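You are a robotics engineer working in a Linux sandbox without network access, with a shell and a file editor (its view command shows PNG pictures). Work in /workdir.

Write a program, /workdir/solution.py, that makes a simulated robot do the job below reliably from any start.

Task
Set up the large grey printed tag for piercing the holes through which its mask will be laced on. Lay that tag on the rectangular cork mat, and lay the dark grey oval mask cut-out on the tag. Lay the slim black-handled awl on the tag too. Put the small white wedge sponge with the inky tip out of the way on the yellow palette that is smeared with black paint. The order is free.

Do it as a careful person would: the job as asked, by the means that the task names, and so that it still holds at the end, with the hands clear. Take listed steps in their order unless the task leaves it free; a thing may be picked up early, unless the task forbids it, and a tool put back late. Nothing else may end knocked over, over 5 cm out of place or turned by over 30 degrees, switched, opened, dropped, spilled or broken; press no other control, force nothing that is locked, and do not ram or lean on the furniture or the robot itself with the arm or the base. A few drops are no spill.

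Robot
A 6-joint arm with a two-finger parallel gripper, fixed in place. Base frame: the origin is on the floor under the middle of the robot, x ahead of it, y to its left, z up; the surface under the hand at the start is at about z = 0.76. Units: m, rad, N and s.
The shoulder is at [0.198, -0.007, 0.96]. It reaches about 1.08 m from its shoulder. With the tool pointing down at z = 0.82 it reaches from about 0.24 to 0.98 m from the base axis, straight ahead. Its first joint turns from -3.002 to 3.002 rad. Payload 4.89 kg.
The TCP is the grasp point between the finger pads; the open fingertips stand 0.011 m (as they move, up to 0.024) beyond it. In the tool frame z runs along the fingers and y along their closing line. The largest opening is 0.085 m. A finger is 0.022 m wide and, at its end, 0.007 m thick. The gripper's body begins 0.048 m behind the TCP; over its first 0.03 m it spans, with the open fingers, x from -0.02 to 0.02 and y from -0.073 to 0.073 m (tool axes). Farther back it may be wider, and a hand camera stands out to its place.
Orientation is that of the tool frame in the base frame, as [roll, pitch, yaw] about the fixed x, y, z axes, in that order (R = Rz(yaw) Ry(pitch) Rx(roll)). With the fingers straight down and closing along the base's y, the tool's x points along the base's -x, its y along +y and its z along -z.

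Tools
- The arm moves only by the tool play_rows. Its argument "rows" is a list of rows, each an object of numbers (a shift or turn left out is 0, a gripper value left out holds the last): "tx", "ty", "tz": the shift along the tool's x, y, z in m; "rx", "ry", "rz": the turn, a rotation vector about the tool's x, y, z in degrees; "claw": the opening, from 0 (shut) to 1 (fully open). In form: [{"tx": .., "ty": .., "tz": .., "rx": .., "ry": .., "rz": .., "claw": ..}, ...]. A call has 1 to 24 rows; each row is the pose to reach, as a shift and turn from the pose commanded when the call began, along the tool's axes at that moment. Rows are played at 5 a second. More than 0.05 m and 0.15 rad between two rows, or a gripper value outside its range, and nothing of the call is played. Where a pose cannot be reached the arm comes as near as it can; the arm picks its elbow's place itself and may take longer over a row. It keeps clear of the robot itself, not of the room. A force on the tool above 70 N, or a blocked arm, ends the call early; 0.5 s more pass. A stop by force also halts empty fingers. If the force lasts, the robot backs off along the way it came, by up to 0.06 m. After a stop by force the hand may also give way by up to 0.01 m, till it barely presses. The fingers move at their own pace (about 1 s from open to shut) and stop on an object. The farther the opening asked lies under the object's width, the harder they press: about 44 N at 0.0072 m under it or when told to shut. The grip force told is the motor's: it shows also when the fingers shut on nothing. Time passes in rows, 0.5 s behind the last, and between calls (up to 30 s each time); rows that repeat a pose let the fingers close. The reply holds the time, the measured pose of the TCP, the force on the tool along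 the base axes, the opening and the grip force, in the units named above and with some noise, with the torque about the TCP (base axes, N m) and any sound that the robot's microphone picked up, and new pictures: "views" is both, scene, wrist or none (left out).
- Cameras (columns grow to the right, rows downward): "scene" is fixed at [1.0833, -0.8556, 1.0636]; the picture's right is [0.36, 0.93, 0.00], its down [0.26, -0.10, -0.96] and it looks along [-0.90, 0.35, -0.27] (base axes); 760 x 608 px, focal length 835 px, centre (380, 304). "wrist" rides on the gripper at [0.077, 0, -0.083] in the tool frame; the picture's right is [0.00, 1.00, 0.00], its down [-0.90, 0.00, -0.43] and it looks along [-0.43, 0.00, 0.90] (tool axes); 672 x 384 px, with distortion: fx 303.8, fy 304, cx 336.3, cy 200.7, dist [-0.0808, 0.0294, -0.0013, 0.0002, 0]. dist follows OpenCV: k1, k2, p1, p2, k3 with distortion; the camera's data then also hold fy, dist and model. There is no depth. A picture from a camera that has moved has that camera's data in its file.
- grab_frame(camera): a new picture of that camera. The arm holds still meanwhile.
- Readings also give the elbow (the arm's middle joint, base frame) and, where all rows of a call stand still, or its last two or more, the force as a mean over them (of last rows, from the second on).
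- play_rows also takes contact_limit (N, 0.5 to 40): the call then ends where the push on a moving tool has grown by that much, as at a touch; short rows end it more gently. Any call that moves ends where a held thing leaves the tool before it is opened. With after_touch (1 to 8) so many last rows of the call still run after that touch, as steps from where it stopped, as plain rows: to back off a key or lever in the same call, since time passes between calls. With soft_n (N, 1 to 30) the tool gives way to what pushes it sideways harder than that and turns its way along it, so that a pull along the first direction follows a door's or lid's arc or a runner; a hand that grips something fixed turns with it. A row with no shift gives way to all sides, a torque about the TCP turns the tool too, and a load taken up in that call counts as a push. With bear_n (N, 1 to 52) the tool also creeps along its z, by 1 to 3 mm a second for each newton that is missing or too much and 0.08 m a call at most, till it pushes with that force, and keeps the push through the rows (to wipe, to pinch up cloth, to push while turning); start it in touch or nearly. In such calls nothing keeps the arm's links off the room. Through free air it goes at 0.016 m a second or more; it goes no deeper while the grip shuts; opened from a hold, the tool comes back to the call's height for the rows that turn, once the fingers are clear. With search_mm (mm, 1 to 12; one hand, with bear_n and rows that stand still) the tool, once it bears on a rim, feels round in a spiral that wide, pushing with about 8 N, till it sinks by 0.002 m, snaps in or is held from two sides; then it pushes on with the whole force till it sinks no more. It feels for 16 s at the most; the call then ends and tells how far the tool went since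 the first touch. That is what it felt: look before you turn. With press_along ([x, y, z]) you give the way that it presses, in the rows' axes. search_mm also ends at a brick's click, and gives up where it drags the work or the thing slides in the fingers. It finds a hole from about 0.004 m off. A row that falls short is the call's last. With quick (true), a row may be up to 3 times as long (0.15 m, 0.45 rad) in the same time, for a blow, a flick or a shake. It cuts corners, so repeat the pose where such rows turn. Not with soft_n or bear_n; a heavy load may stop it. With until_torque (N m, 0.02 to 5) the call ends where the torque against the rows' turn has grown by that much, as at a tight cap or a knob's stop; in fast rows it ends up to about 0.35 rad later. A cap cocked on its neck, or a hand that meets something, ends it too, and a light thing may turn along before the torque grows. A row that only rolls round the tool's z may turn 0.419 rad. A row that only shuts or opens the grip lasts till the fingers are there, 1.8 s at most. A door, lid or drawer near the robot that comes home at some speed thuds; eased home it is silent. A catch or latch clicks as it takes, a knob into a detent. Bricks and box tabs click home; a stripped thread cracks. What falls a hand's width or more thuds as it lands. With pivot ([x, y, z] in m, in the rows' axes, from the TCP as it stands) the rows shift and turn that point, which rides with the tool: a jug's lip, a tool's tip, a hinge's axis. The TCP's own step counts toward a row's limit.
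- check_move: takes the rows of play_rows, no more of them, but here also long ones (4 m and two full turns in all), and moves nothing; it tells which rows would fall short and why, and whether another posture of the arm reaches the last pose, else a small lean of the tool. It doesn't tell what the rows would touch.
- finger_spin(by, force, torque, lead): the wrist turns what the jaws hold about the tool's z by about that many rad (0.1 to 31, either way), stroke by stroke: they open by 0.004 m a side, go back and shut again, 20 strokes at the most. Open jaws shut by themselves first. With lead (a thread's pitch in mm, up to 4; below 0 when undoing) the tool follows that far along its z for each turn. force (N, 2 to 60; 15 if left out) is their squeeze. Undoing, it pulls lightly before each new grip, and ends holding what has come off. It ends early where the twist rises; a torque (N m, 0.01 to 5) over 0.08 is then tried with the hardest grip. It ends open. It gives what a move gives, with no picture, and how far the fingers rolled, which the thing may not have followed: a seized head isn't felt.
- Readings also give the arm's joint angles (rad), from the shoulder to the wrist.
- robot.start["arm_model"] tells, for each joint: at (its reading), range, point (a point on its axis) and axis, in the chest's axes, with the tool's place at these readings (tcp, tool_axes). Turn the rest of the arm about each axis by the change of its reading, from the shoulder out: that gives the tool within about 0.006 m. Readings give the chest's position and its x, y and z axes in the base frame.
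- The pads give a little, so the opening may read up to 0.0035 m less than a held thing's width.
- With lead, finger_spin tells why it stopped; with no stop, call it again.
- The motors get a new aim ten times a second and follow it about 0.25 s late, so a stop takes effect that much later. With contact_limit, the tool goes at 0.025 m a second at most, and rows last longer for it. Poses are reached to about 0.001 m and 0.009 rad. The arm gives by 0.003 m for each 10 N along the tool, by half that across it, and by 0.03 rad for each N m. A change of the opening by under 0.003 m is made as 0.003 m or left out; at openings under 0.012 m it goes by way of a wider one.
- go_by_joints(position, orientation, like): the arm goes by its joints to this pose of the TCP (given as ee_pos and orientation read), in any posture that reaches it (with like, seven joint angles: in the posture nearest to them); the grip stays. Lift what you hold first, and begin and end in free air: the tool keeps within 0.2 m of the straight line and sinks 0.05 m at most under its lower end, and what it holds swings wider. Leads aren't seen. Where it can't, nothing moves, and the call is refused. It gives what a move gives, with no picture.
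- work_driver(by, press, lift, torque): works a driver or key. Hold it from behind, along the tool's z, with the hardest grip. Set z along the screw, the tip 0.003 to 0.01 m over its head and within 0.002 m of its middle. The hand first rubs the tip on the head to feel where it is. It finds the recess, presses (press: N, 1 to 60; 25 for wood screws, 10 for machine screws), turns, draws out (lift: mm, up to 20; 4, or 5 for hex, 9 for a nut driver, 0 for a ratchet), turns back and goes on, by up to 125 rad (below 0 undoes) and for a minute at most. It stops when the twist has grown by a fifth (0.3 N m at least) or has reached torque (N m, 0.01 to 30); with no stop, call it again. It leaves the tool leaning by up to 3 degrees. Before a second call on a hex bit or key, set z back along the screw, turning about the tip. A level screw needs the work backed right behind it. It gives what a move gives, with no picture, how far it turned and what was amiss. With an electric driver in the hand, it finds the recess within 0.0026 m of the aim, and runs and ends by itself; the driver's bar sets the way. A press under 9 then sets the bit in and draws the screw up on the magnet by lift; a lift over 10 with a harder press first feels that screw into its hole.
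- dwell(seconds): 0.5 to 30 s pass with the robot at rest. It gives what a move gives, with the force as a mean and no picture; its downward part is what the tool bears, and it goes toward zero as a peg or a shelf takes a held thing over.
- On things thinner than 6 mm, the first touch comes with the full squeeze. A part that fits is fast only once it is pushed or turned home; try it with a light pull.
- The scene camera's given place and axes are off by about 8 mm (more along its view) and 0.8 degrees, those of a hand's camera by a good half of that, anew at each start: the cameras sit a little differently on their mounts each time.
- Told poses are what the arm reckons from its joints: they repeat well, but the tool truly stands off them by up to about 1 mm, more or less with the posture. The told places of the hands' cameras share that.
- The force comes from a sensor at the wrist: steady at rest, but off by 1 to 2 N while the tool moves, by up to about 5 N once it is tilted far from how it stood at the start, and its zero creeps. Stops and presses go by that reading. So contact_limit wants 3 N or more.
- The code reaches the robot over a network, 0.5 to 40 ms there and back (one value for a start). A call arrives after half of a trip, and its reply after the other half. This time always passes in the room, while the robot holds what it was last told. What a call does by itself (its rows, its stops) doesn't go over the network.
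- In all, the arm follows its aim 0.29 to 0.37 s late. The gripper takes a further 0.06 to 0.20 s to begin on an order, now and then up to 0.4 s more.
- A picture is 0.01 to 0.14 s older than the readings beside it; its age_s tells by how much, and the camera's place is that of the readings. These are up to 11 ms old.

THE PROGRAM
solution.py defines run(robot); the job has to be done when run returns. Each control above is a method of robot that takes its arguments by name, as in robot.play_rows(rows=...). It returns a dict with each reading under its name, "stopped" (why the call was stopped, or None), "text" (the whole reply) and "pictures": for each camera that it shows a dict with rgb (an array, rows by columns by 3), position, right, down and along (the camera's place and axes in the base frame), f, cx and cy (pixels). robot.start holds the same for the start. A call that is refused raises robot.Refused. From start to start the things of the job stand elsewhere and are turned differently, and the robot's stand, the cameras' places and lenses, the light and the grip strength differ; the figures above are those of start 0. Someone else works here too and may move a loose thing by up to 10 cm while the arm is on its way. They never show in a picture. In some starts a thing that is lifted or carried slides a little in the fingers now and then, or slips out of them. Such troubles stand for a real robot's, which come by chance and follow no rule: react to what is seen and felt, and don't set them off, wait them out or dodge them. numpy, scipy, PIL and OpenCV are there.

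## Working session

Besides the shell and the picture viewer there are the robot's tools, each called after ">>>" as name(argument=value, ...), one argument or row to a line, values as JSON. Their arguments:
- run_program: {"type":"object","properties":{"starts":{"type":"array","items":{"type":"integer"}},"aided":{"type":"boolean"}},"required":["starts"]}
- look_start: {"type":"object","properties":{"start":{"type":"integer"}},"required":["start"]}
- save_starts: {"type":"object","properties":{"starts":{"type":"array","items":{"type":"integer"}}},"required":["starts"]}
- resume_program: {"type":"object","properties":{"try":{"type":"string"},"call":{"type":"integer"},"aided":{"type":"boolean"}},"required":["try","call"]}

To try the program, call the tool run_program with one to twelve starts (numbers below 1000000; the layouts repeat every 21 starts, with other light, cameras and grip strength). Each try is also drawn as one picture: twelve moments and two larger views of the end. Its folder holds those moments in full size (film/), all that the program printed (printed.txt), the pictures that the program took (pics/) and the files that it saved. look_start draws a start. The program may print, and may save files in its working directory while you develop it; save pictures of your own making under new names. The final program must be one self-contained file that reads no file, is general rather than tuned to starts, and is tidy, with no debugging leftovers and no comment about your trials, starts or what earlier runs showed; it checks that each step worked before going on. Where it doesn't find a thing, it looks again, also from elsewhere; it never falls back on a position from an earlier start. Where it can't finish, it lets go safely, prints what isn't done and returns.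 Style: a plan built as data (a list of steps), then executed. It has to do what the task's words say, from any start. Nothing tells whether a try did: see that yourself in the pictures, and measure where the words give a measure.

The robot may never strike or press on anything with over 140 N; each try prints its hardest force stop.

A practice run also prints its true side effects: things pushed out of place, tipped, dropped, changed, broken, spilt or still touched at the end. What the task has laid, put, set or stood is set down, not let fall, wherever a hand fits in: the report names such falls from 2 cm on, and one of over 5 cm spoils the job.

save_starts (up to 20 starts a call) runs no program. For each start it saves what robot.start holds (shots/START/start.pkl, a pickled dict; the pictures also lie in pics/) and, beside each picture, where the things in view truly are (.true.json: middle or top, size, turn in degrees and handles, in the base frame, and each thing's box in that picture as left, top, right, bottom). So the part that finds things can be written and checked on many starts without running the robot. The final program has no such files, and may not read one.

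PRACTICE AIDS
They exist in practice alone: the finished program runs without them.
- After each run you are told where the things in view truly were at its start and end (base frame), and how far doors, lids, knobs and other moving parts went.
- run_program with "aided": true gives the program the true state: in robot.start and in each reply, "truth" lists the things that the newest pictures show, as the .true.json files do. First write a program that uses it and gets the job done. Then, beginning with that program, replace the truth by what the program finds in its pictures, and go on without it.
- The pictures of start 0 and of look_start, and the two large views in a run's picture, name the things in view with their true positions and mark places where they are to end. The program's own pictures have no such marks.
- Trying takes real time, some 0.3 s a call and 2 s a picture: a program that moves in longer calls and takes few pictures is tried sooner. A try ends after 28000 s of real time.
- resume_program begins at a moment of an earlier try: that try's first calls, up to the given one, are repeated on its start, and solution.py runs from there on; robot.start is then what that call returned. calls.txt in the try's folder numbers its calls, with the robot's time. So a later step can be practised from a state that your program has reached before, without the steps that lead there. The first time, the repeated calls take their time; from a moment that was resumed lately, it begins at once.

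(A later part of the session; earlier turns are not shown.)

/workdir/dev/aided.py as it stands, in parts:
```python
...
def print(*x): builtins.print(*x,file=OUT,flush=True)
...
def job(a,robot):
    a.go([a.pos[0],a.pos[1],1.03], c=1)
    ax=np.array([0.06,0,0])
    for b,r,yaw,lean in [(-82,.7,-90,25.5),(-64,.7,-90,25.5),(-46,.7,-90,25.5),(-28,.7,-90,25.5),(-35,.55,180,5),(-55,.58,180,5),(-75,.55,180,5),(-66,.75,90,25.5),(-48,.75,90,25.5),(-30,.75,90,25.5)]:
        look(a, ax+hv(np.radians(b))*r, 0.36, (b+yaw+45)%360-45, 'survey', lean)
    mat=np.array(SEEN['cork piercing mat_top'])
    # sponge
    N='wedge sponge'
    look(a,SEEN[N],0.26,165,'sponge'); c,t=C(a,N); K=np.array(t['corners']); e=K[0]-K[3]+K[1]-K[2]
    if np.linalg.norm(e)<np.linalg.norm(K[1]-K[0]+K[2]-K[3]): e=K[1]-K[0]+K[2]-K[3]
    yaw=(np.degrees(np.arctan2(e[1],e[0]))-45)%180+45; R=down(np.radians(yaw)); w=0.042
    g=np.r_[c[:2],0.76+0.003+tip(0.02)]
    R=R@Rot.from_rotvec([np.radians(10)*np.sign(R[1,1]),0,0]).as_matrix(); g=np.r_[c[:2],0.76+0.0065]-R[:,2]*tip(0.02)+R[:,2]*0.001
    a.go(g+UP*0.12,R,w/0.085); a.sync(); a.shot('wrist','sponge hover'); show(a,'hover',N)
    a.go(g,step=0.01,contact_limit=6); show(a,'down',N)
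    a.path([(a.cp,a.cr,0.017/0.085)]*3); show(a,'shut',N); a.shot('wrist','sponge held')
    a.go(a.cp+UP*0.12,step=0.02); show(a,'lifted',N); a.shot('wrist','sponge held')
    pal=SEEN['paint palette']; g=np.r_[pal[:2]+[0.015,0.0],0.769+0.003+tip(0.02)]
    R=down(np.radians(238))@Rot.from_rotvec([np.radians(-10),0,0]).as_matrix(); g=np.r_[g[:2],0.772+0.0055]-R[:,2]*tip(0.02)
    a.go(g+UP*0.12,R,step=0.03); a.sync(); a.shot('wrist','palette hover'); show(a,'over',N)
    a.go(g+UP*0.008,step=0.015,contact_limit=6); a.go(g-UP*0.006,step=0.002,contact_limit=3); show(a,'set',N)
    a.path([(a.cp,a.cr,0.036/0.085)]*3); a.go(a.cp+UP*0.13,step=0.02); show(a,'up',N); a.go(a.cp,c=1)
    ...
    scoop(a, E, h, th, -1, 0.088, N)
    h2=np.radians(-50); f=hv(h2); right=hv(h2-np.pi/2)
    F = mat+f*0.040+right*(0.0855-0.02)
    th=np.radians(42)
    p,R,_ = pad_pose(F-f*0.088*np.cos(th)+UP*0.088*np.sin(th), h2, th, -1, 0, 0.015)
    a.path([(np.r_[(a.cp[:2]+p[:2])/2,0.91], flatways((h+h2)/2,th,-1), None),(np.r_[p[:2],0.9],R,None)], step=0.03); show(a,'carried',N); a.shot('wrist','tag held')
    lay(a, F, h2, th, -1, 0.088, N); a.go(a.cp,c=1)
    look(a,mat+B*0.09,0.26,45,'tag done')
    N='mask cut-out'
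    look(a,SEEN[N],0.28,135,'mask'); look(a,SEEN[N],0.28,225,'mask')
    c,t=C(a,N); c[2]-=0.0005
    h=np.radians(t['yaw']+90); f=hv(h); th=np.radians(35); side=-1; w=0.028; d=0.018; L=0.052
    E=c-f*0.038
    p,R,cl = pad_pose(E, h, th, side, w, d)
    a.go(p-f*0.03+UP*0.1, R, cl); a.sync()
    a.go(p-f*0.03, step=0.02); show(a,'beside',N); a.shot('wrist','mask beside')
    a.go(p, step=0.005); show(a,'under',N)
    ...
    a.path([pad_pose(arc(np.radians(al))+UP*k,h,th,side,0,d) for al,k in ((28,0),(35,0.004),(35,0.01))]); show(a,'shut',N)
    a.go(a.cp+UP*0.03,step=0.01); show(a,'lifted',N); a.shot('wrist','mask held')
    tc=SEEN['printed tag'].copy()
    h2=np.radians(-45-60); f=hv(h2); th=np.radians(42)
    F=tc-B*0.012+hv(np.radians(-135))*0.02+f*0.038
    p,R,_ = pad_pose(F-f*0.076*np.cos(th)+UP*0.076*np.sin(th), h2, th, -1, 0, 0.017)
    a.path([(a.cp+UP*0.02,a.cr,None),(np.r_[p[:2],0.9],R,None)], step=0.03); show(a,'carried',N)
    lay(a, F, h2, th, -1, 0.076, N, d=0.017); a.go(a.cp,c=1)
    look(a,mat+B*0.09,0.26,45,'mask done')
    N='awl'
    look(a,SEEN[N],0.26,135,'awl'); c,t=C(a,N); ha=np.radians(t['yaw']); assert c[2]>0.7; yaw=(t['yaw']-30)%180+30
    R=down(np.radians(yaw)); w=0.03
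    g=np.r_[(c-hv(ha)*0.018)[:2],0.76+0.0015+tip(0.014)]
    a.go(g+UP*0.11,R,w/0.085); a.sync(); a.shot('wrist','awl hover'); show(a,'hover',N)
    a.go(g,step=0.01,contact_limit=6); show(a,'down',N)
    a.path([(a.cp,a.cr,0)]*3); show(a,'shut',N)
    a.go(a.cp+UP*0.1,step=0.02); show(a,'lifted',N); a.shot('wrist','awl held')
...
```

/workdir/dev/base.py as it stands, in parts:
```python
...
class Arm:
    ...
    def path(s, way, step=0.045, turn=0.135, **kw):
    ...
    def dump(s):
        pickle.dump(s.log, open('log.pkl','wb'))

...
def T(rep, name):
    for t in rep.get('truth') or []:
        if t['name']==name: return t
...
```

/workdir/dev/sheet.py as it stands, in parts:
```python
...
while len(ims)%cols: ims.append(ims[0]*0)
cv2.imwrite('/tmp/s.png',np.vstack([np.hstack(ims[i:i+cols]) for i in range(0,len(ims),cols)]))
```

View /tmp/s1.png

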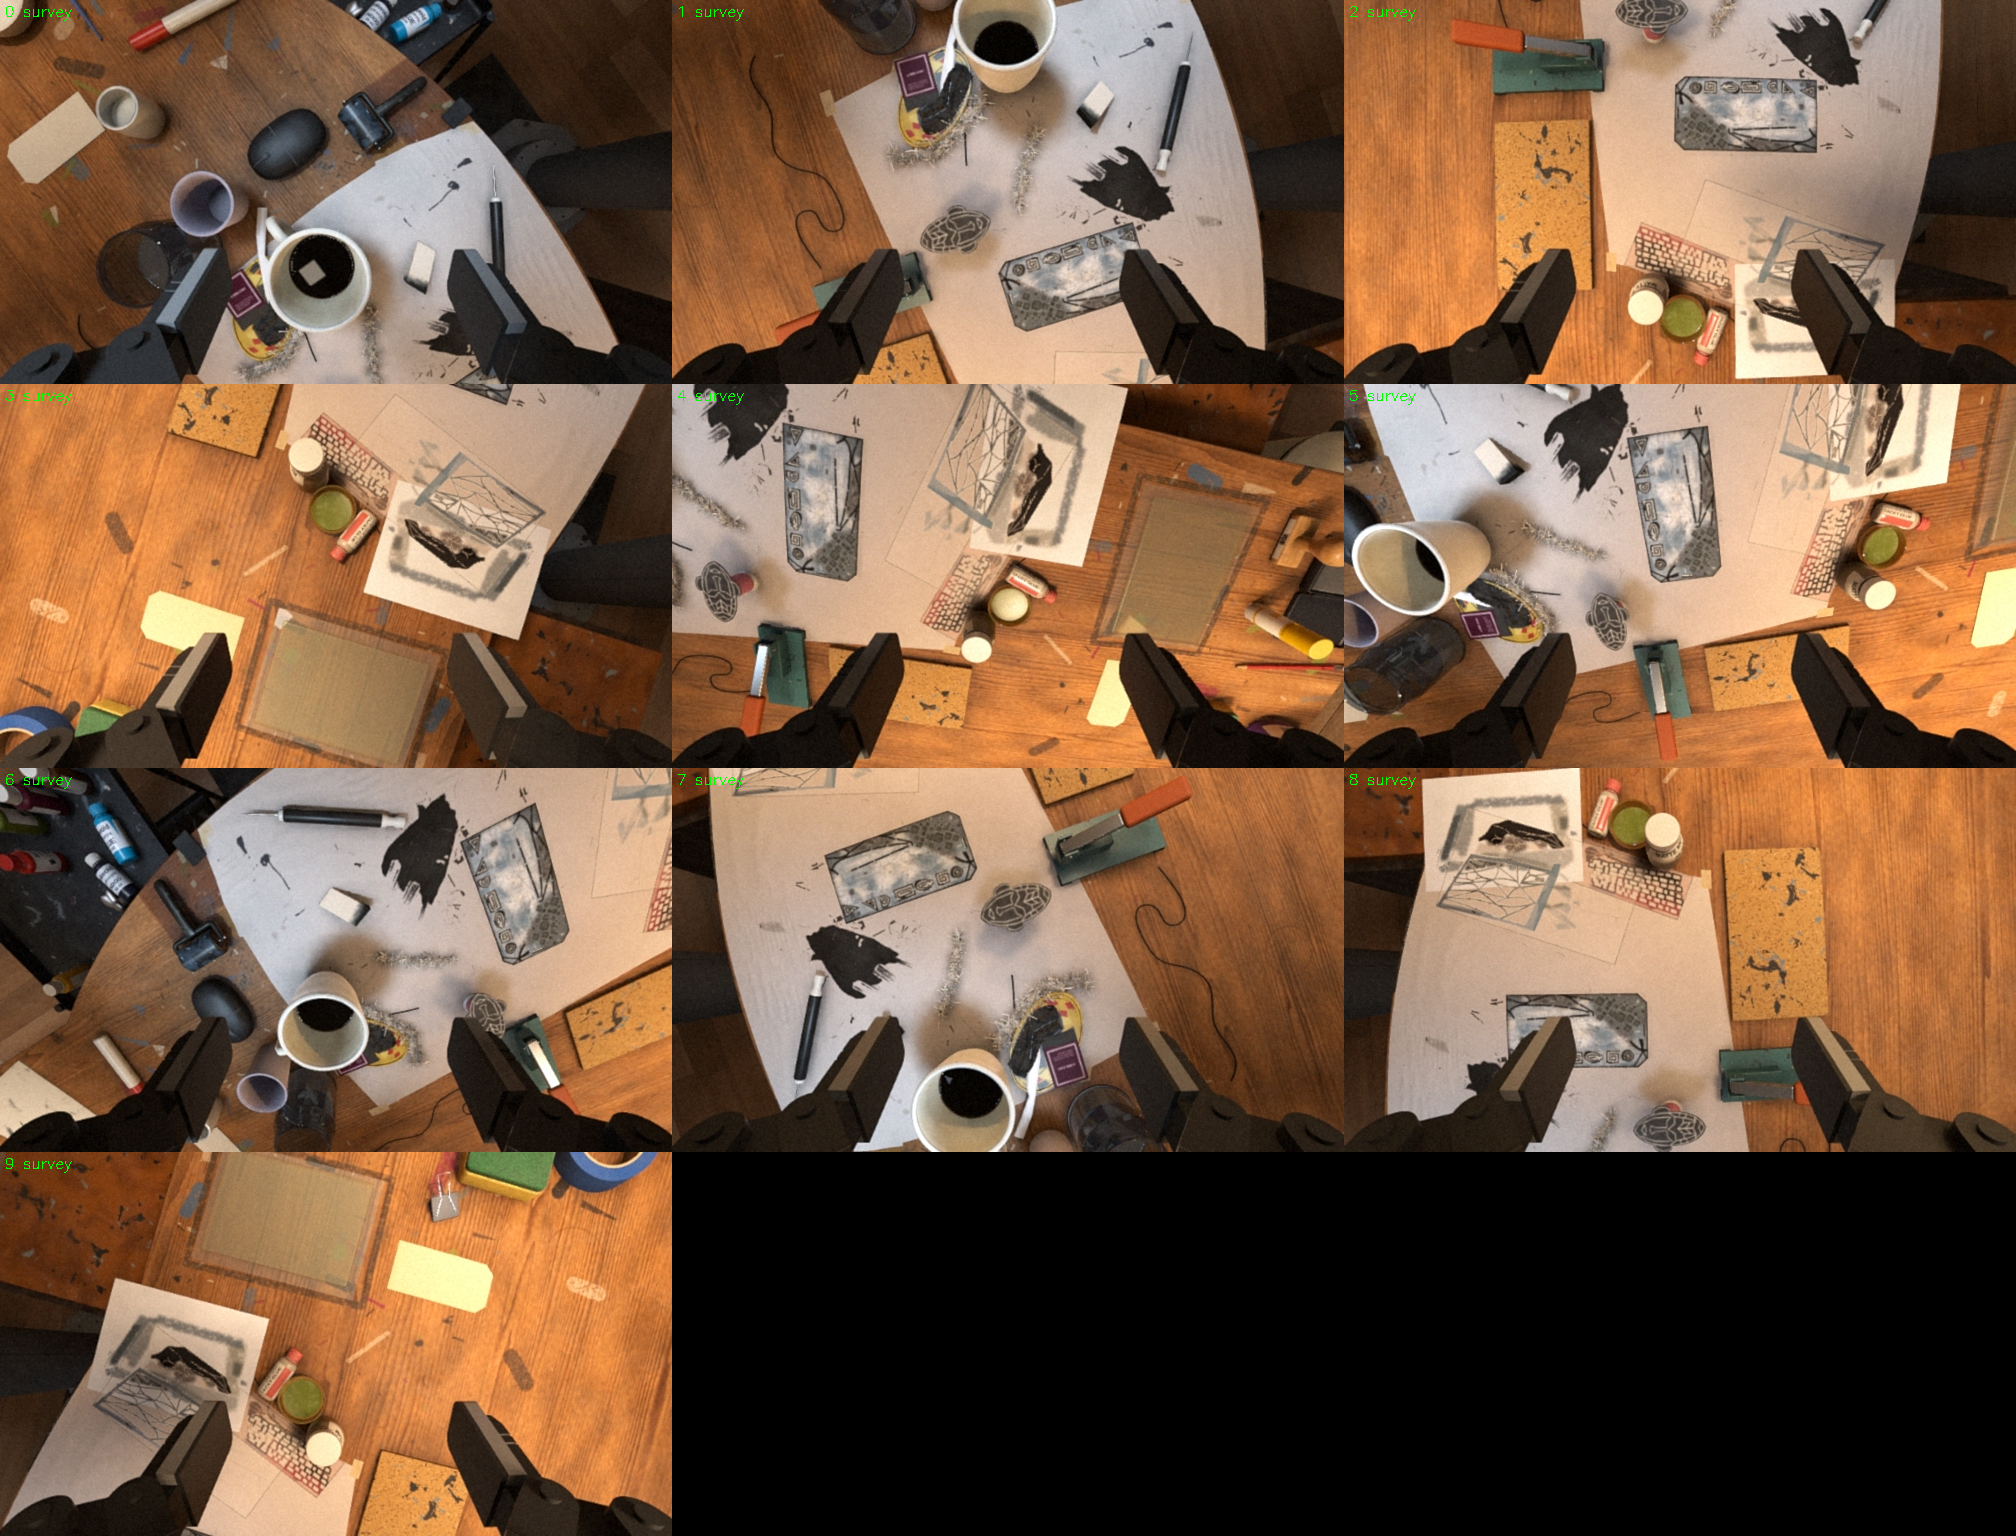

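View /workdir/start0/pics/000_scene.png

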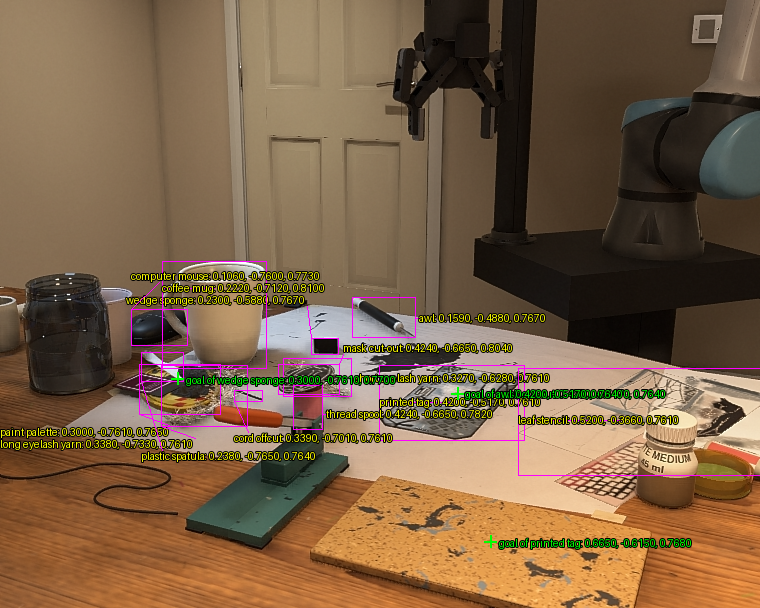

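```bash
cd /workdir && python3 - <<'E'
import pickle, json, glob, numpy as np
for s in range(23):
    st=pickle.load(open(f'shots/{s}/start.pkl','rb')); T={}
    for f in glob.glob(f'shots/{s}/pics/*.true.json'):
        j=json.load(open(f)); j=j if isinstance(j,list) else j.get('things',j)
        for t in j: T[t['name']]=t
    def br(p): 
        v=np.array(p[:2])-[0.06,0]; return '%4.0f/%.2f'%(np.degrees(np.arctan2(v[1],v[0])),np.linalg.norm(v))
    p=st['pictures']['scene']; H=p['rgb'].shape[0]
    out=[]
    for fr in (0.6,0.7):
        d=p['along']+p['down']*(fr*H-p['cy'])/p['f']; out.append(br(p['position']+d*(0.76-p['position'][2])/d[2]))
    g=lambda n: br(T[n].get('centre',T[n].get('top'))) if n in T else '   -     '
    a=T.get('awl'); tg=T.get('printed tag')
    rel=''
    if a and tg:
        d=np.array(a['centre'][:2])-tg['centre'][:2]; rel='A%.3f B%.3f yaw%.0f'%(d@[-.707,-.707],d@[-.707,.707],a['yaw'])
    print(s,'hand',br(st['ee_pos']),'%.2f'%st['ee_pos'][2],'%.2f'%st['orientation'][2],'ray',*out,'tag',g('printed tag'),'mat',g('cork piercing mat'),'pal',g('paint palette'),'awl',g('awl'),rel)
E
```

```text
0 hand  -74/0.42 1.00 3.14 ray  -66/0.61  -57/0.73 tag  -55/0.63 mat  -45/0.86 pal  -72/0.80 awl  -79/0.50 A0.164 B0.205 yaw4
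1 hand -103/0.79 1.04 -3.14 ray  -62/0.64  -51/0.69 tag  -55/0.63 mat  -45/0.86 pal  -72/0.80 awl  -77/0.51 A0.160 B0.183 yaw-168
2 hand  -56/0.56 1.02 -3.14 ray  -60/0.67  -45/0.66 tag  -50/0.67 mat  -42/0.91 pal  -68/0.82 awl  -68/0.56 A0.158 B0.155 yaw65
3 hand  -36/0.51 0.98 3.14 ray  -62/0.61  -53/0.71 tag  -55/0.63 mat  -45/0.86 pal  -72/0.80 awl  -78/0.50 A0.161 B0.205 yaw72
4 hand  -28/0.46 0.97 -3.14 ray  -59/0.63  -54/0.74 tag  -55/0.63 mat  -45/0.86 pal  -72/0.80 awl  -80/0.51 A0.178 B0.202 yaw-118
5 hand  -52/0.58 0.98 -3.14 ray  -63/0.59  -57/0.73 tag  -55/0.63 mat  -45/0.86 pal  -72/0.80 awl  -84/0.59 A0.262 B0.160 yaw-69
6 hand  -51/0.50 1.03 -3.14 ray  -65/0.61  -44/0.57 tag  -51/0.62 mat  -42/0.86 pal  -69/0.78 awl  -74/0.49 A0.173 B0.193 yaw33
7 hand -105/0.79 0.93 3.14 ray  -64/0.58  -48/0.54 tag  -55/0.63 mat  -45/0.86 pal  -72/0.80 awl  -74/0.48 A0.124 B0.202 yaw-121
8 hand  -75/0.62 0.96 -3.14 ray  -57/0.68  -52/0.79 tag  -50/0.67 mat  -42/0.91 pal  -68/0.82 awl  -66/0.48 A0.113 B0.218 yaw60
9 hand  -14/0.47 1.02 -3.14 ray  -49/0.60  -35/0.67 tag  -46/0.67 mat  -39/0.92 pal  -64/0.80 awl  -56/0.54 A0.094 B0.139 yaw112
10 hand  -66/0.48 1.06 3.14 ray  -52/0.63  -44/0.69 tag  -51/0.62 mat  -42/0.86 pal  -69/0.78 awl  -71/0.46 A0.141 B0.203 yaw-101
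11 hand  -50/0.45 1.06 -3.14 ray  -58/0.73  -51/0.83 tag  -50/0.72 mat  -42/0.96 pal  -67/0.87 awl  -68/0.62 A0.185 B0.153 yaw-116
12 hand  -58/0.45 1.01 -3.14 ray  -62/0.63  -50/0.61 tag  -55/0.63 mat  -45/0.86 pal  -72/0.80 awl  -67/0.54 A0.091 B0.118 yaw114
13 hand  -38/0.44 1.04 3.14 ray  -58/0.64  -43/0.64 tag  -50/0.67 mat  -42/0.91 pal  -68/0.82 awl  -68/0.52 A0.143 B0.187 yaw-44
14 hand  -62/0.55 0.98 3.14 ray  -59/0.63  -57/0.75 tag  -55/0.63 mat  -45/0.86 pal  -72/0.80 awl  -76/0.50 A0.146 B0.194 yaw-108
15 hand  -44/0.46 1.06 -3.14 ray  -59/0.71  -49/0.73 tag  -54/0.73 mat  -45/0.96 pal  -70/0.89 awl  -78/0.62 A0.227 B0.199 yaw-157
16 hand  -88/0.55 0.97 3.14 ray  -53/0.65  -47/0.74 tag  -46/0.62 mat  -39/0.87 pal  -66/0.76 awl  -71/0.44 A0.182 B0.220 yaw-146
17 hand  -35/0.53 1.03 3.14 ray  -59/0.62  -50/0.70 tag  -55/0.63 mat  -45/0.86 pal  -72/0.80 awl  -74/0.53 A0.148 B0.156 yaw134
18 hand  -38/0.53 1.01 3.14 ray  -55/0.63  -46/0.70 tag  -51/0.62 mat  -42/0.86 pal  -69/0.78 awl  -74/0.49 A0.179 B0.194 yaw87
19 hand  -38/0.41 1.00 -3.14 ray  -63/0.61  -49/0.58 tag  -55/0.63 mat  -45/0.86 pal  -72/0.80 awl  -71/0.50 A0.105 B0.169 yaw124
20 hand  -16/0.43 0.97 -3.14 ray  -55/0.58  -51/0.73 tag  -51/0.57 mat  -42/0.81 pal  -71/0.73 awl  -68/0.42 A0.103 B0.178 yaw-68
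21 hand  -98/0.54 1.02 -3.14 ray  -65/0.63  -54/0.71 tag  -55/0.63 mat  -45/0.86 pal  -72/0.80 awl  -79/0.50 A0.164 B0.205 yaw4
22 hand  -15/0.39 1.00 -3.14 ray  -65/0.60  -47/0.55 tag  -55/0.63 mat  -45/0.86 pal  -72/0.80 awl  -77/0.51 A0.160 B0.183 yaw-168
```

```bash
cd /workdir && cat > dev/p0.py <<'E'
"""Set up the printed tag for piercing.

The sponge goes onto the palette, the tag onto the cork mat, and the mask and
the awl onto the tag.  Everything is found in the wrist camera's pictures.
Thin cards are taken by their faces where they overhang their support.
"""
import itertools
from dataclasses import dataclass

import cv2
import numpy as np
from scipy import ndimage
from scipy.optimize import least_squares
from scipy.spatial.transform import Rotation

UP = np.array([0.0, 0.0, 1.0])
TABLE_GUESS = 0.76
FULL_OPENING = 0.085
CAMERA_AT = np.array([0.077, 0.0, -0.083])
CAMERA_TILT = np.radians(25.5)


class Trouble(Exception):
    """A step did not work out; the message says what was seen or felt."""


# ---------------------------------------------------------------- geometry

def heading(angle):
    return np.array([np.cos(angle), np.sin(angle), 0.0])


def bearing(vector):
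    return float(np.arctan2(vector[1], vector[0]))


def wrap(angle, period=2 * np.pi):
    return (angle + period / 2) % period - period / 2


def turn(rotation_vector):
    return Rotation.from_rotvec(rotation_vector).as_matrix()


def turn_between(first, second):
    """Rotation vector from one orientation to another, in the first one's axes."""
    return Rotation.from_matrix(first.T @ second).as_rotvec()


def at_height(point, z):
    return np.array([point[0], point[1], z])


def gap(first, second):
    """Horizontal distance."""
    return float(np.hypot(first[0] - second[0], first[1] - second[1]))

E
cat > dev/p1.py <<'E'

# ------------------------------------------------------------------ camera

@dataclass
class Grid:
    """A level square of pixels in the base frame, columns along its yaw."""
    centre: np.ndarray
    half: float
    pitch: float
    yaw: float = 0.0

    @property
    def middle(self):
        return int(round(self.half / self.pitch))

    def world(self, col, row):
        u = (np.asarray(col, float)[..., None] - self.middle) * self.pitch
        v = (np.asarray(row, float)[..., None] - self.middle) * self.pitch
        return self.centre + u * heading(self.yaw) + v * heading(self.yaw - np.pi / 2)

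    def points(self):
        return self.world(*np.meshgrid(*[np.arange(2 * self.middle + 1)] * 2))


class View:
    """A wrist picture.  `mount` is the shared correction of the camera's place."""

    def __init__(self, picture, mount):
        self.picture, self.mount = picture, mount
        self.rgb = np.asarray(picture["rgb"], np.float32)
        self.focal = np.array([picture["f"], picture.get("fy", picture["f"])])
        self.middle = np.array([picture["cx"], picture["cy"]])
        self.dist = np.asarray(picture.get("dist", np.zeros(5)), float)

    def pose(self, mount=None):
        mount = self.mount if mount is None else mount
        axes = np.column_stack([self.picture[k] for k in ("right", "down", "along")])
        return np.asarray(self.picture["position"]) + axes @ mount[:3], axes @ turn(mount[3:6])

    def slopes(self, points):
        """Ideal picture coordinates of points, at focal length one."""
        origin, axes = self.pose()
        local = ((points - origin) @ axes).astype(np.float32)
        return local[..., :2] / np.maximum(local[..., 2:], 1e-3)

    def pixels(self, points):
        """Columns, rows, and whether the points are in the picture and clear of the fingers."""
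        x, y = np.moveaxis(self.slopes(points), -1, 0)
        k1, k2, p1, p2, k3 = map(float, self.dist)
        r2 = np.minimum(x * x + y * y, 3.0)
        gain = 1 + r2 * (k1 + r2 * (k2 + r2 * k3))
        col = (x * gain + 2 * p1 * x * y + p2 * (r2 + 2 * x * x)) * self.focal[0] + self.middle[0]
        row = (y * gain + p1 * (r2 + 2 * y * y) + 2 * p2 * x * y) * self.focal[1] + self.middle[1]
        lowest = self.free_rows(np.abs(x))
        seen = (col > 1) & (col < self.rgb.shape[1] - 2) & (row > 1) & (row < self.rgb.shape[0] - 2) & (y < lowest)
        return col.astype(np.float32), row.astype(np.float32), seen

    def free_rows(self, aside):
        if self.picture.get("wide_open", True):
            return np.interp(aside, [0.27, 0.31, 0.52, 0.80], [0.7, 0.13, 0.13, 0.36])
        return 0.07

    def sample(self, points, image=None):
        col, row, seen = self.pixels(points)
        image = self.rgb if image is None else image
        return cv2.remap(image, col, row, cv2.INTER_LINEAR, borderMode=cv2.BORDER_REPLICATE), seen

    def hits(self, slopes, z, mount=None):
        """Where the rays with these slopes meet the level z."""
        origin, axes = self.pose(mount)
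        rays = np.column_stack([slopes, np.ones(len(slopes))]) @ axes.T
        return origin + rays * ((z - origin[2]) / rays[:, 2:])


def blur(image, sigma):
    return cv2.GaussianBlur(image, (0, 0), sigma)


def brightness(rgb):
    """Log brightness: differences do not depend on the light."""
    return np.log(rgb.mean(-1) + 12.0)


def shrink(mask, pixels):
    return cv2.erode(mask.astype(np.uint8), np.ones((2 * pixels + 1,) * 2, np.uint8)) > 0


def calibrate(views, centre):
    """The camera's offset on its mount and the table's height, from marks seen in several views."""
    grid = Grid(at_height(centre, TABLE_GUESS), 0.42, 0.00125)
    points = grid.points()
    layers = []
    for view in views:
        rgb, seen = view.sample(points)
        light = brightness(rgb)
        detail = np.clip(128 + 300 * (blur(light, 0.8) - blur(light, 6)), 0, 255).astype(np.uint8)
        layers.append((detail, shrink(seen, 12)))
    pairs = []
    for (a, (first, seen_a)), (b, (second, seen_b)) in itertools.combinations(zip(views, layers), 2):
        corners = cv2.goodFeaturesToTrack(first, 120, 0.03, 12, mask=(seen_a & seen_b).astype(np.uint8), blockSize=9)
        if corners is None:
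            continue
        flow = dict(winSize=(21, 21), maxLevel=2)
        there, ok, _ = cv2.calcOpticalFlowPyrLK(first, second, corners, None, **flow)
        back = cv2.calcOpticalFlowPyrLK(second, first, there, None, **flow)[0]
        good = (ok[:, 0] > 0) & (np.abs(back - corners).max((1, 2)) < 0.3) & (np.abs(there - corners).max((1, 2)) < 16)
        if good.sum() >= 5:
            pairs.append((a, a.slopes(grid.world(*corners[good, 0].T)), b, b.slopes(grid.world(*there[good, 0].T))))

    def misfit(x):
        errors = [(a.hits(u, TABLE_GUESS + x[6], x) - b.hits(v, TABLE_GUESS + x[6], x))[:, :2].ravel()
                  for a, u, b, v in pairs]
        return np.concatenate(errors + [x * 0.05])

    x = np.zeros(7)
    for scale in (0.003, 0.001, 0.0005):
        x = least_squares(misfit, x, loss="cauchy", f_scale=scale, x_scale=0.005).x
    return x[:6], TABLE_GUESS + x[6]
E
cat > dev/lib.py <<'E'
import pickle, glob, time, sys, os
for f in sorted(glob.glob('/workdir/dev/p[0-9].py')):
    if os.path.basename(f)<=os.environ.get('UPTO','p9.py'): exec(compile(open(f).read(),f,'exec'))
RUNS=sorted(glob.glob('/workdir/runs/011_*'))+['/workdir/runs/010_start20','/workdir/runs/009_start0']
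def load(run, cal=True):
    L=pickle.load(open(run+'/log.pkl','rb')); mount=np.zeros(6); T={}
    for l in L:
        if 'rgb' in l['pic'] and 'fy' in l['pic']:
            l['pic']['wide_open']=l['opening']>0.08
        l['view']=View(l['pic'],mount)
        l['T']={t['name']:t for t in (l.get('truth') or []) if not (t['name'] in ('printed tag','paint palette') and 'top' in t)}
        if l['tag']=='survey': T.update(l['T'])
    z=0.76
    if cal:
        if not os.path.exists(run+'/cal.pkl'):
            pickle.dump(calibrate([l['view'] for l in L if l['tag']=='survey'], np.array([0.38,-0.58,0.76])),open(run+'/cal.pkl','wb'))
        mount[:],z=pickle.load(open(run+'/cal.pkl','rb'))
    return L,T,z
def save(name,im): cv2.imwrite(name,np.clip(im,0,255).astype(np.uint8)[...,::-1] if im.ndim==3 else np.clip(im,0,255).astype(np.uint8))
def tile(ims,cols):
    ims=list(ims)
    while len(ims)%cols: ims.append(ims[0]*0)
    return np.vstack([np.hstack(ims[i:i+cols]) for i in range(0,len(ims),cols)])
E
cat > /tmp/t.py <<'E'
exec(open('/workdir/dev/lib.py').read())
for run in RUNS:
    t=time.time(); L,T,z=load(run); m=L[0]['view'].mount
    print(run[-11:],sum(l['tag']=='survey' for l in L),np.round(m[:3]*1000,1),np.round(np.degrees(m[3:]),2),round(z,4),round(time.time()-t,1))
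E
python3 /tmp/t.py
```

```text
/011_start1 10 [-2.7  4.5  4. ] [ 0.03  0.3  -0.18] 0.7603 1.1
011_start11 10 [-0.7 -0.2  5.9] [ 0.05 -0.17  0.58] 0.761 1.1
011_start15 10 [-0.6  2.   5.2] [-0.02  0.1  -0.28] 0.7622 1.0
/011_start2 10 [ 5.5 -0.2 -5.1] [-0.09 -0.17 -0.81] 0.7608 1.0
/011_start4 10 [0.9 1.  0.2] [-0.23  0.01  0.16] 0.7624 0.9
/011_start6 10 [-2.8  2.7 16.5] [-0.06  0.5  -0.01] 0.7613 1.0
/011_start7 10 [0.8 3.1 2.9] [ 0.31  0.   -0.06] 0.7617 0.9
/011_start9 10 [ 1.4 -0.6  7.2] [ 0.24 -0.63  0.52] 0.7622 0.9
010_start20 10 [-2.2 -2.   5.4] [-0.01 -0.37 -0.04] 0.7629 0.9
/009_start0 0 [0. 0. 0.] [0. 0. 0.] 0.76 0.0
```

```bash
cd /workdir && cat > dev/p1.py <<'E'

# ------------------------------------------------------------------ camera

@dataclass
class Grid:
    """A level square of pixels in the base frame, seen from above."""
    centre: np.ndarray
    half: float
    pitch: float

    @property
    def size(self):
        return 2 * int(round(self.half / self.pitch)) + 1

    def world(self, col, row):
        col, row = np.asarray(col, float) - self.size // 2, np.asarray(row, float) - self.size // 2
        return self.centre + self.pitch * np.stack([col, -row, 0 * col], -1)

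    def pixel(self, points):
        offset = (np.asarray(points) - self.centre) / self.pitch
        return np.stack([offset[..., 0], -offset[..., 1]], -1) + self.size // 2


class View:
    """A wrist picture without distortion.  `mount` is the shared correction of the camera's place."""
    LENS = np.array([[380.0, 0, 470], [0, 380, 280], [0, 0, 1]])
    SIZE = (940, 540)

    def __init__(self, picture, mount, opening=FULL_OPENING):
        self.mount = mount
        self.told_at = np.asarray(picture["position"])
        self.told_axes = np.column_stack([picture[key] for key in ("right", "down", "along")])
        lens = np.array([[picture["f"], 0, picture["cx"]], [0, picture.get("fy", picture["f"]), picture["cy"]], [0, 0, 1]])
        maps = cv2.initUndistortRectifyMap(lens, np.asarray(picture.get("dist", np.zeros(5))), None,
                                           self.LENS, self.SIZE, cv2.CV_32FC1)
        rgb = np.ascontiguousarray(picture["rgb"], np.uint8)
        self.rgb = cv2.remap(rgb, *maps, cv2.INTER_CUBIC, borderMode=cv2.BORDER_REPLICATE)
        inside = cv2.remap(np.ones(rgb.shape[:2], np.uint8), *maps, cv2.INTER_NEAREST)
        x, y = np.meshgrid(*[(np.arange(n) - self.LENS[k, 2]) / self.LENS[k, k] for k, n in enumerate(self.SIZE)])
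        beside_finger = np.abs(x) - 0.31 * opening / FULL_OPENING
        finger_line = np.interp(beside_finger, [-0.04, 0, 0.21, 0.49], [0.7, 0, 0, 0.23])
        self.clear = inside * (y < finger_line + np.interp(opening, [0.04, FULL_OPENING], [0.06, 0.13]))

    def pose(self, mount=None):
        mount = self.mount if mount is None else mount
        return self.told_at + self.told_axes @ mount[:3], self.told_axes @ turn(mount[3:6])

    def slopes(self, points):
        """Picture coordinates of points at focal length one."""
        origin, axes = self.pose()
        local = (points - origin) @ axes
        return local[..., :2] / np.maximum(local[..., 2:], 1e-3)

    def hits(self, slopes, z, mount=None):
        """Where the rays with these slopes meet the level z."""
        origin, axes = self.pose(mount)
        rays = np.column_stack([slopes, np.ones(len(slopes))]) @ axes.T
        return origin + rays * ((z - origin[2]) / rays[:, 2:])

    def sample(self, points):
        """Colours at a table of points, and whether each is in sight."""
        where = (self.slopes(points) * self.LENS[0, 0] + self.LENS[:2, 2]).astype(np.float32)
        rgb = cv2.remap(self.rgb, where, None, cv2.INTER_LINEAR, borderMode=cv2.BORDER_REPLICATE)
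        return rgb.astype(np.float32), cv2.remap(self.clear, where, None, cv2.INTER_NEAREST) > 0

    def level(self, grid, image=None):
        """The picture as it falls on a grid, and which pixels are in sight."""
        origin, axes = self.pose()
        to_ray = np.column_stack([[grid.pitch, 0, 0], [0, -grid.pitch, 0], grid.world(0, 0) - origin])
        warp = self.LENS @ axes.T @ to_ray
        size, inverse = (grid.size, grid.size), cv2.WARP_INVERSE_MAP
        image = cv2.warpPerspective(self.rgb if image is None else image, warp, size,
                                    flags=inverse | cv2.INTER_LINEAR, borderMode=cv2.BORDER_REPLICATE)
        return image.astype(np.float32), cv2.warpPerspective(self.clear, warp, size, flags=inverse) > 0


def blur(image, sigma):
    return cv2.GaussianBlur(image, (0, 0), sigma)


def brightness(rgb):
    """Log brightness, whose differences do not depend on the light."""
    return np.log(rgb.mean(-1, dtype=np.float32) + 12)


def disc(radius):
    return cv2.getStructuringElement(cv2.MORPH_ELLIPSE, (2 * int(radius) + 1,) * 2)


def shrink(mask, radius):
    return cv2.erode(mask.astype(np.uint8), disc(radius)) > 0


def calibrate(views, centre):
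    """The camera's offset on its mount and the table's height, from marks seen in several views."""
    grid = Grid(at_height(centre, TABLE_GUESS), 0.42, 0.00125)
    layers = []
    for view in views:
        rgb, seen = view.level(grid)
        light = brightness(rgb)
        detail = np.clip(128 + 300 * (blur(light, 0.8) - blur(light, 6)), 0, 255).astype(np.uint8)
        layers.append((view, detail, shrink(seen, 12)))
    pairs = []
    for (a, first, seen_a), (b, second, seen_b) in itertools.combinations(layers, 2):
        corners = cv2.goodFeaturesToTrack(first, 120, 0.03, 12, mask=(seen_a & seen_b).astype(np.uint8), blockSize=9)
        if corners is None:
            continue
        there, ok, _ = cv2.calcOpticalFlowPyrLK(first, second, corners, None, maxLevel=2)
        back = cv2.calcOpticalFlowPyrLK(second, first, there, None, maxLevel=2)[0]
        good = (ok[:, 0] > 0) & (np.abs(back - corners).max((1, 2)) < 0.3) & (np.abs(there - corners).max((1, 2)) < 16)
        if good.sum() >= 5:
            pairs.append((a, a.slopes(grid.world(*corners[good, 0].T)), b, b.slopes(grid.world(*there[good, 0].T))))

    def misfit(x):
        errors = [(a.hits(u, TABLE_GUESS + x[6], x) - b.hits(v, TABLE_GUESS + x[6], x))[:, :2].ravel()
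                  for a, u, b, v in pairs]
        return np.concatenate(errors + [0.05 * x])

    x = np.zeros(7)
    for scale in (0.003, 0.001, 0.0005):
        x = least_squares(misfit, x, loss="cauchy", f_scale=scale, x_scale=0.005).x
    return x[:6], TABLE_GUESS + x[6]


def relief(views, grid):
    """Heights above the grid at which the views' contours agree; NaN where they tell nothing."""
    details = []
    for view in views:
        light = brightness(view.rgb)
        details.append(np.tanh((blur(light, 1.2) - blur(light, 3.5)) / 0.06))
    heights = np.arange(0, 0.15, 0.003)
    scores = []
    for height in heights:
        plane = Grid(grid.centre + UP * height, grid.half, grid.pitch)
        total = power = count = 0
        for view, detail in zip(views, details):
            layer, seen = view.level(plane, detail)
            layer *= seen
            total, power, count = total + layer, power + layer * layer, count + seen.astype(np.float32)
        agreement = blur((total * total - power) / np.maximum(count * (count - 1), 6), 2)
        scores.append(agreement / (blur(power / np.maximum(count, 1), 2) + 0.03) * (count >= 3))
    scores = np.array(scores)
    best = scores.max(0)
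    return np.where(best > 0.5, heights[(scores >= best - 0.03).argmax(0)], np.nan), best
E
python3 - <<'E'
s=open('/workdir/dev/lib.py').read()
s=s.replace("""        if 'rgb' in l['pic'] and 'fy' in l['pic']:
            l['pic']['wide_open']=l['opening']>0.08
        l['view']=View(l['pic'],mount)""","""        l['view']=View(l['pic'],mount,l['opening'])""").replace(",'/workdir/runs/009_start0']","]")
s=s.replace("    return L,T,z","        mount[2]+=z-0.76; z=0.76\n    return L,T,z")
open('/workdir/dev/lib.py','w').write(s)
E
rm runs/*/cal.pkl; cat > /tmp/t.py <<'E'
exec(open('/workdir/dev/lib.py').read())
ims=[]
for run in [RUNS[i] for i in (0,4,5)]:
    L,T,z=load(run); V=[l['view'] for l in L if l['tag']=='survey']
    g=Grid(np.r_[T['mask cut-out']['centre'][:2],z]+[0,0.08,0],0.4,0.002)
    t=time.time(); H,b=relief(V,g); print(time.time()-t)
    c=cv2.applyColorMap(np.nan_to_num(H/0.15*255).astype(np.uint8),cv2.COLORMAP_TURBO)[...,::-1].copy(); c[np.isnan(H)]=0
    lay=[v.level(g) for v in V]; st=np.array([np.where(s[...,None],r,np.nan) for r,s in lay])
    ims+= [np.nan_to_num(np.nanmedian(st,0)),c,np.repeat(b[...,None],3,2)*255]
save('/tmp/s.png',cv2.resize(tile(ims,3).astype(np.float32),None,fx=1.3,fy=1.3))
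E
python3 /tmp/t.py 2>&1 | grep -v Warn
```

```text
  ims+= [np.nan_to_num(np.nanmedian(st,0)),c,np.repeat(b[...,None],3,2)*255]
1.1199760437011719
1.1403110027313232
1.1975579261779785
```

View /tmp/s.png

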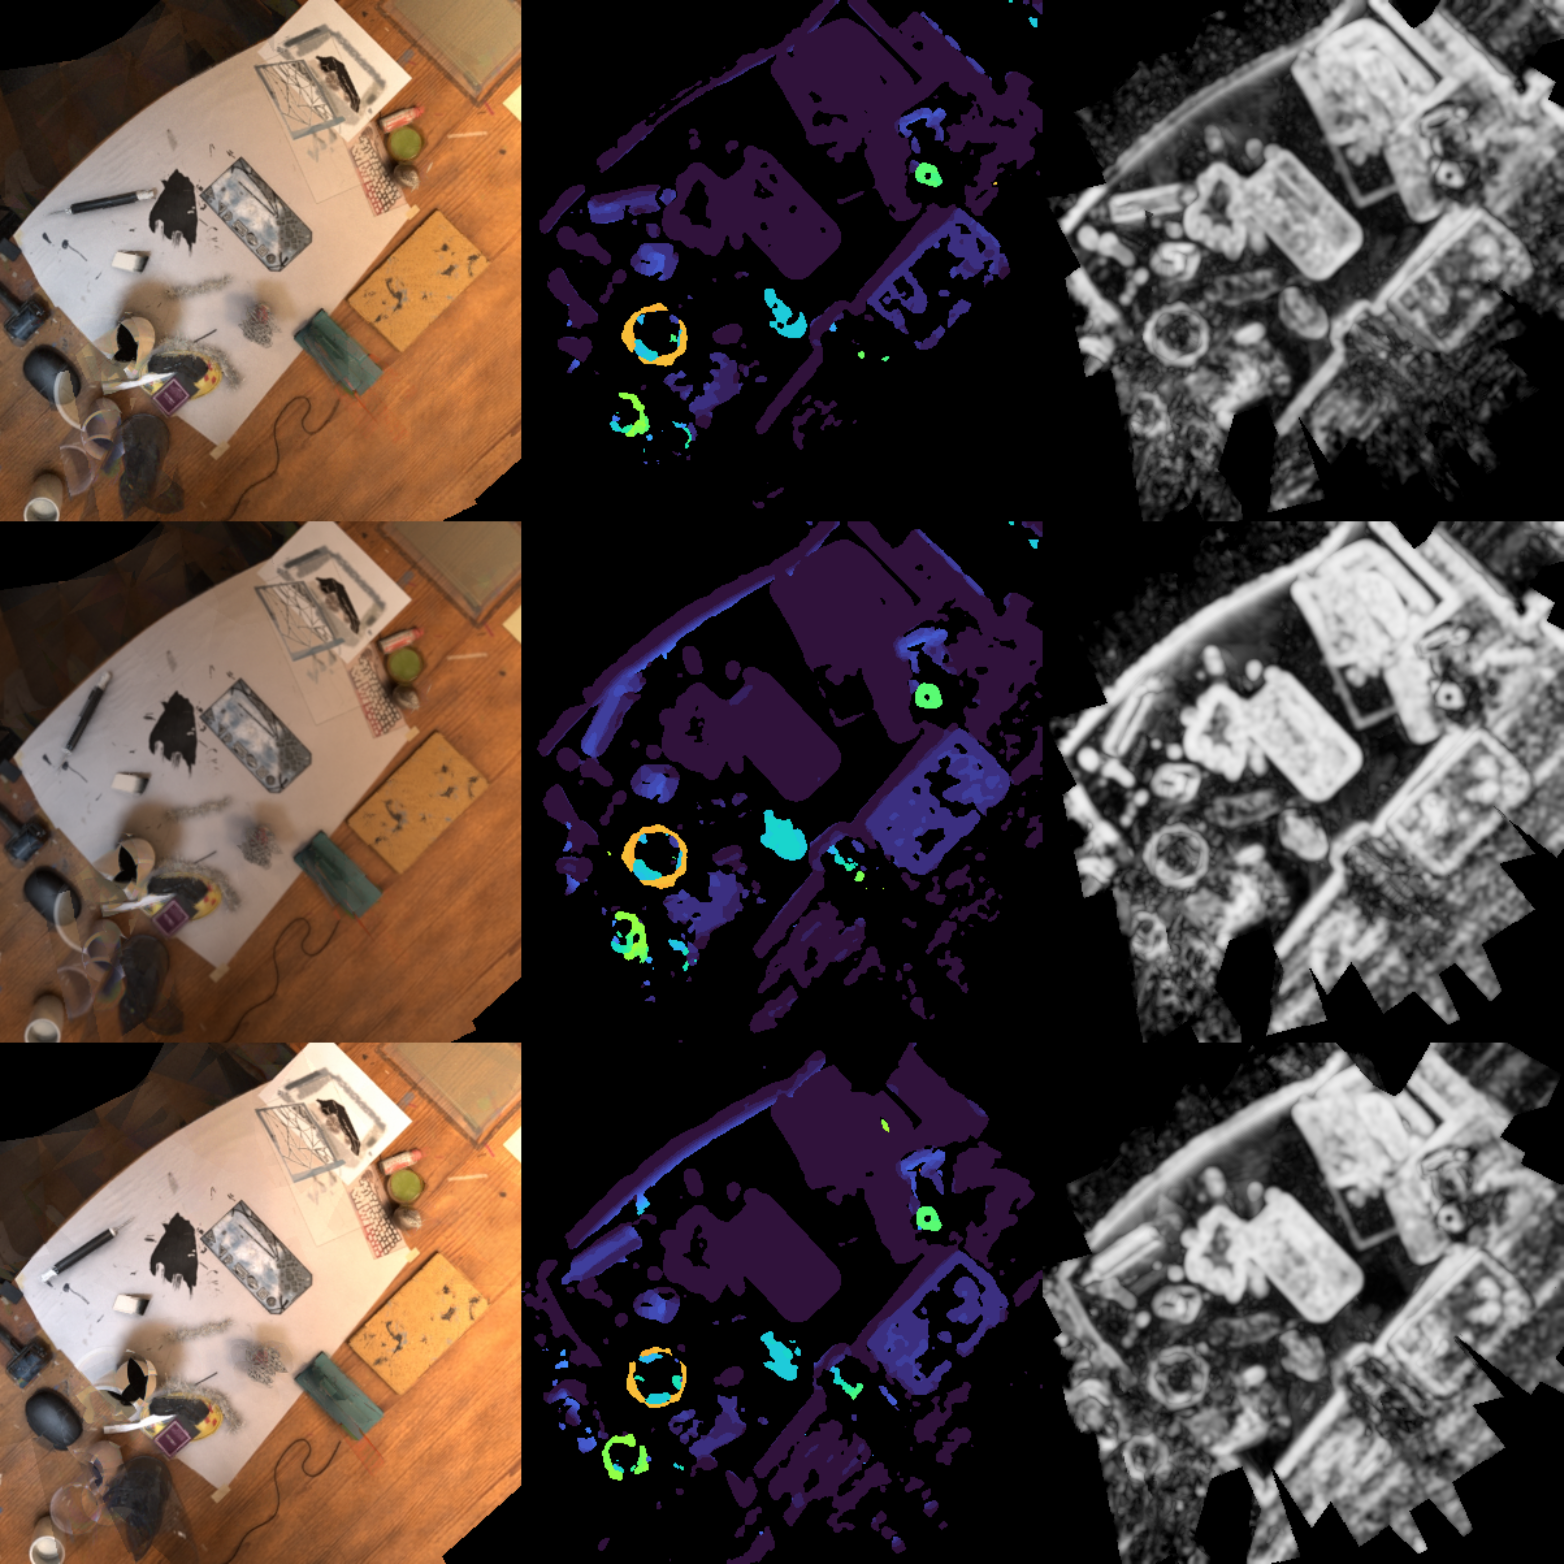

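```bash
cd /workdir && cat >> dev/lib.py <<'E'
NAMES=dict(tag='printed tag',mat='cork piercing mat',mask='mask cut-out',awl='awl',sponge='wedge sponge',palette='paint palette')
def tpose(T,k):
    t=T.get(NAMES[k])
    if t is None: return None
    c=np.array(t.get('centre',t.get('top')),float)
    if k=='sponge':
        K=np.array(t['corners']); y=bearing(K[0]-K[3]+K[1]-K[2])
    else: y=np.radians(t['yaw']+(90 if k in('tag','mask') else 0))
    return c,y
def patch(v,c,y,hx,hy,res):
    u,w=np.meshgrid(np.arange(-hx,hx,res),np.arange(hy,-hy,-res))
    r,s=v.sample(c+u[...,None]*heading(y)+w[...,None]*heading(y+np.pi/2)); r[~s]*=0.5
    r[len(r)//2,::8]=(0,255,0); r[::8,r.shape[1]//2]=(0,255,0)
    return r
E
cat > /tmp/t.py <<'E'
exec(open('/workdir/dev/lib.py').read())
rows=[]
for run in [RUNS[i] for i in (0,1,4,5,6,7)]:
    L,T,z=load(run); g=lambda t:[l for l in L if l['tag']==t][0]
    r=[]
    for tag,k,hx,dz in (('sponge','sponge',.04,.005),('sponge hover','sponge',.04,.005),('awl','awl',.1,0),('mask','mask',.05,0),('mask done','mask',.05,0),('sponge','palette',.075,0)):
        l=g(tag); p=tpose(l['T'],k) or tpose(T,k); c,y=p
        r.append(patch(l['view'],c+UP*dz,y+(np.pi/2 if k=='palette' else 0),hx,.045,.0004))
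    rows.append(np.hstack(r))
save('/tmp/s.png',np.vstack(rows))
E
python3 /tmp/t.py 2>&1 | grep -v Warn
```

```text
(no output)
```

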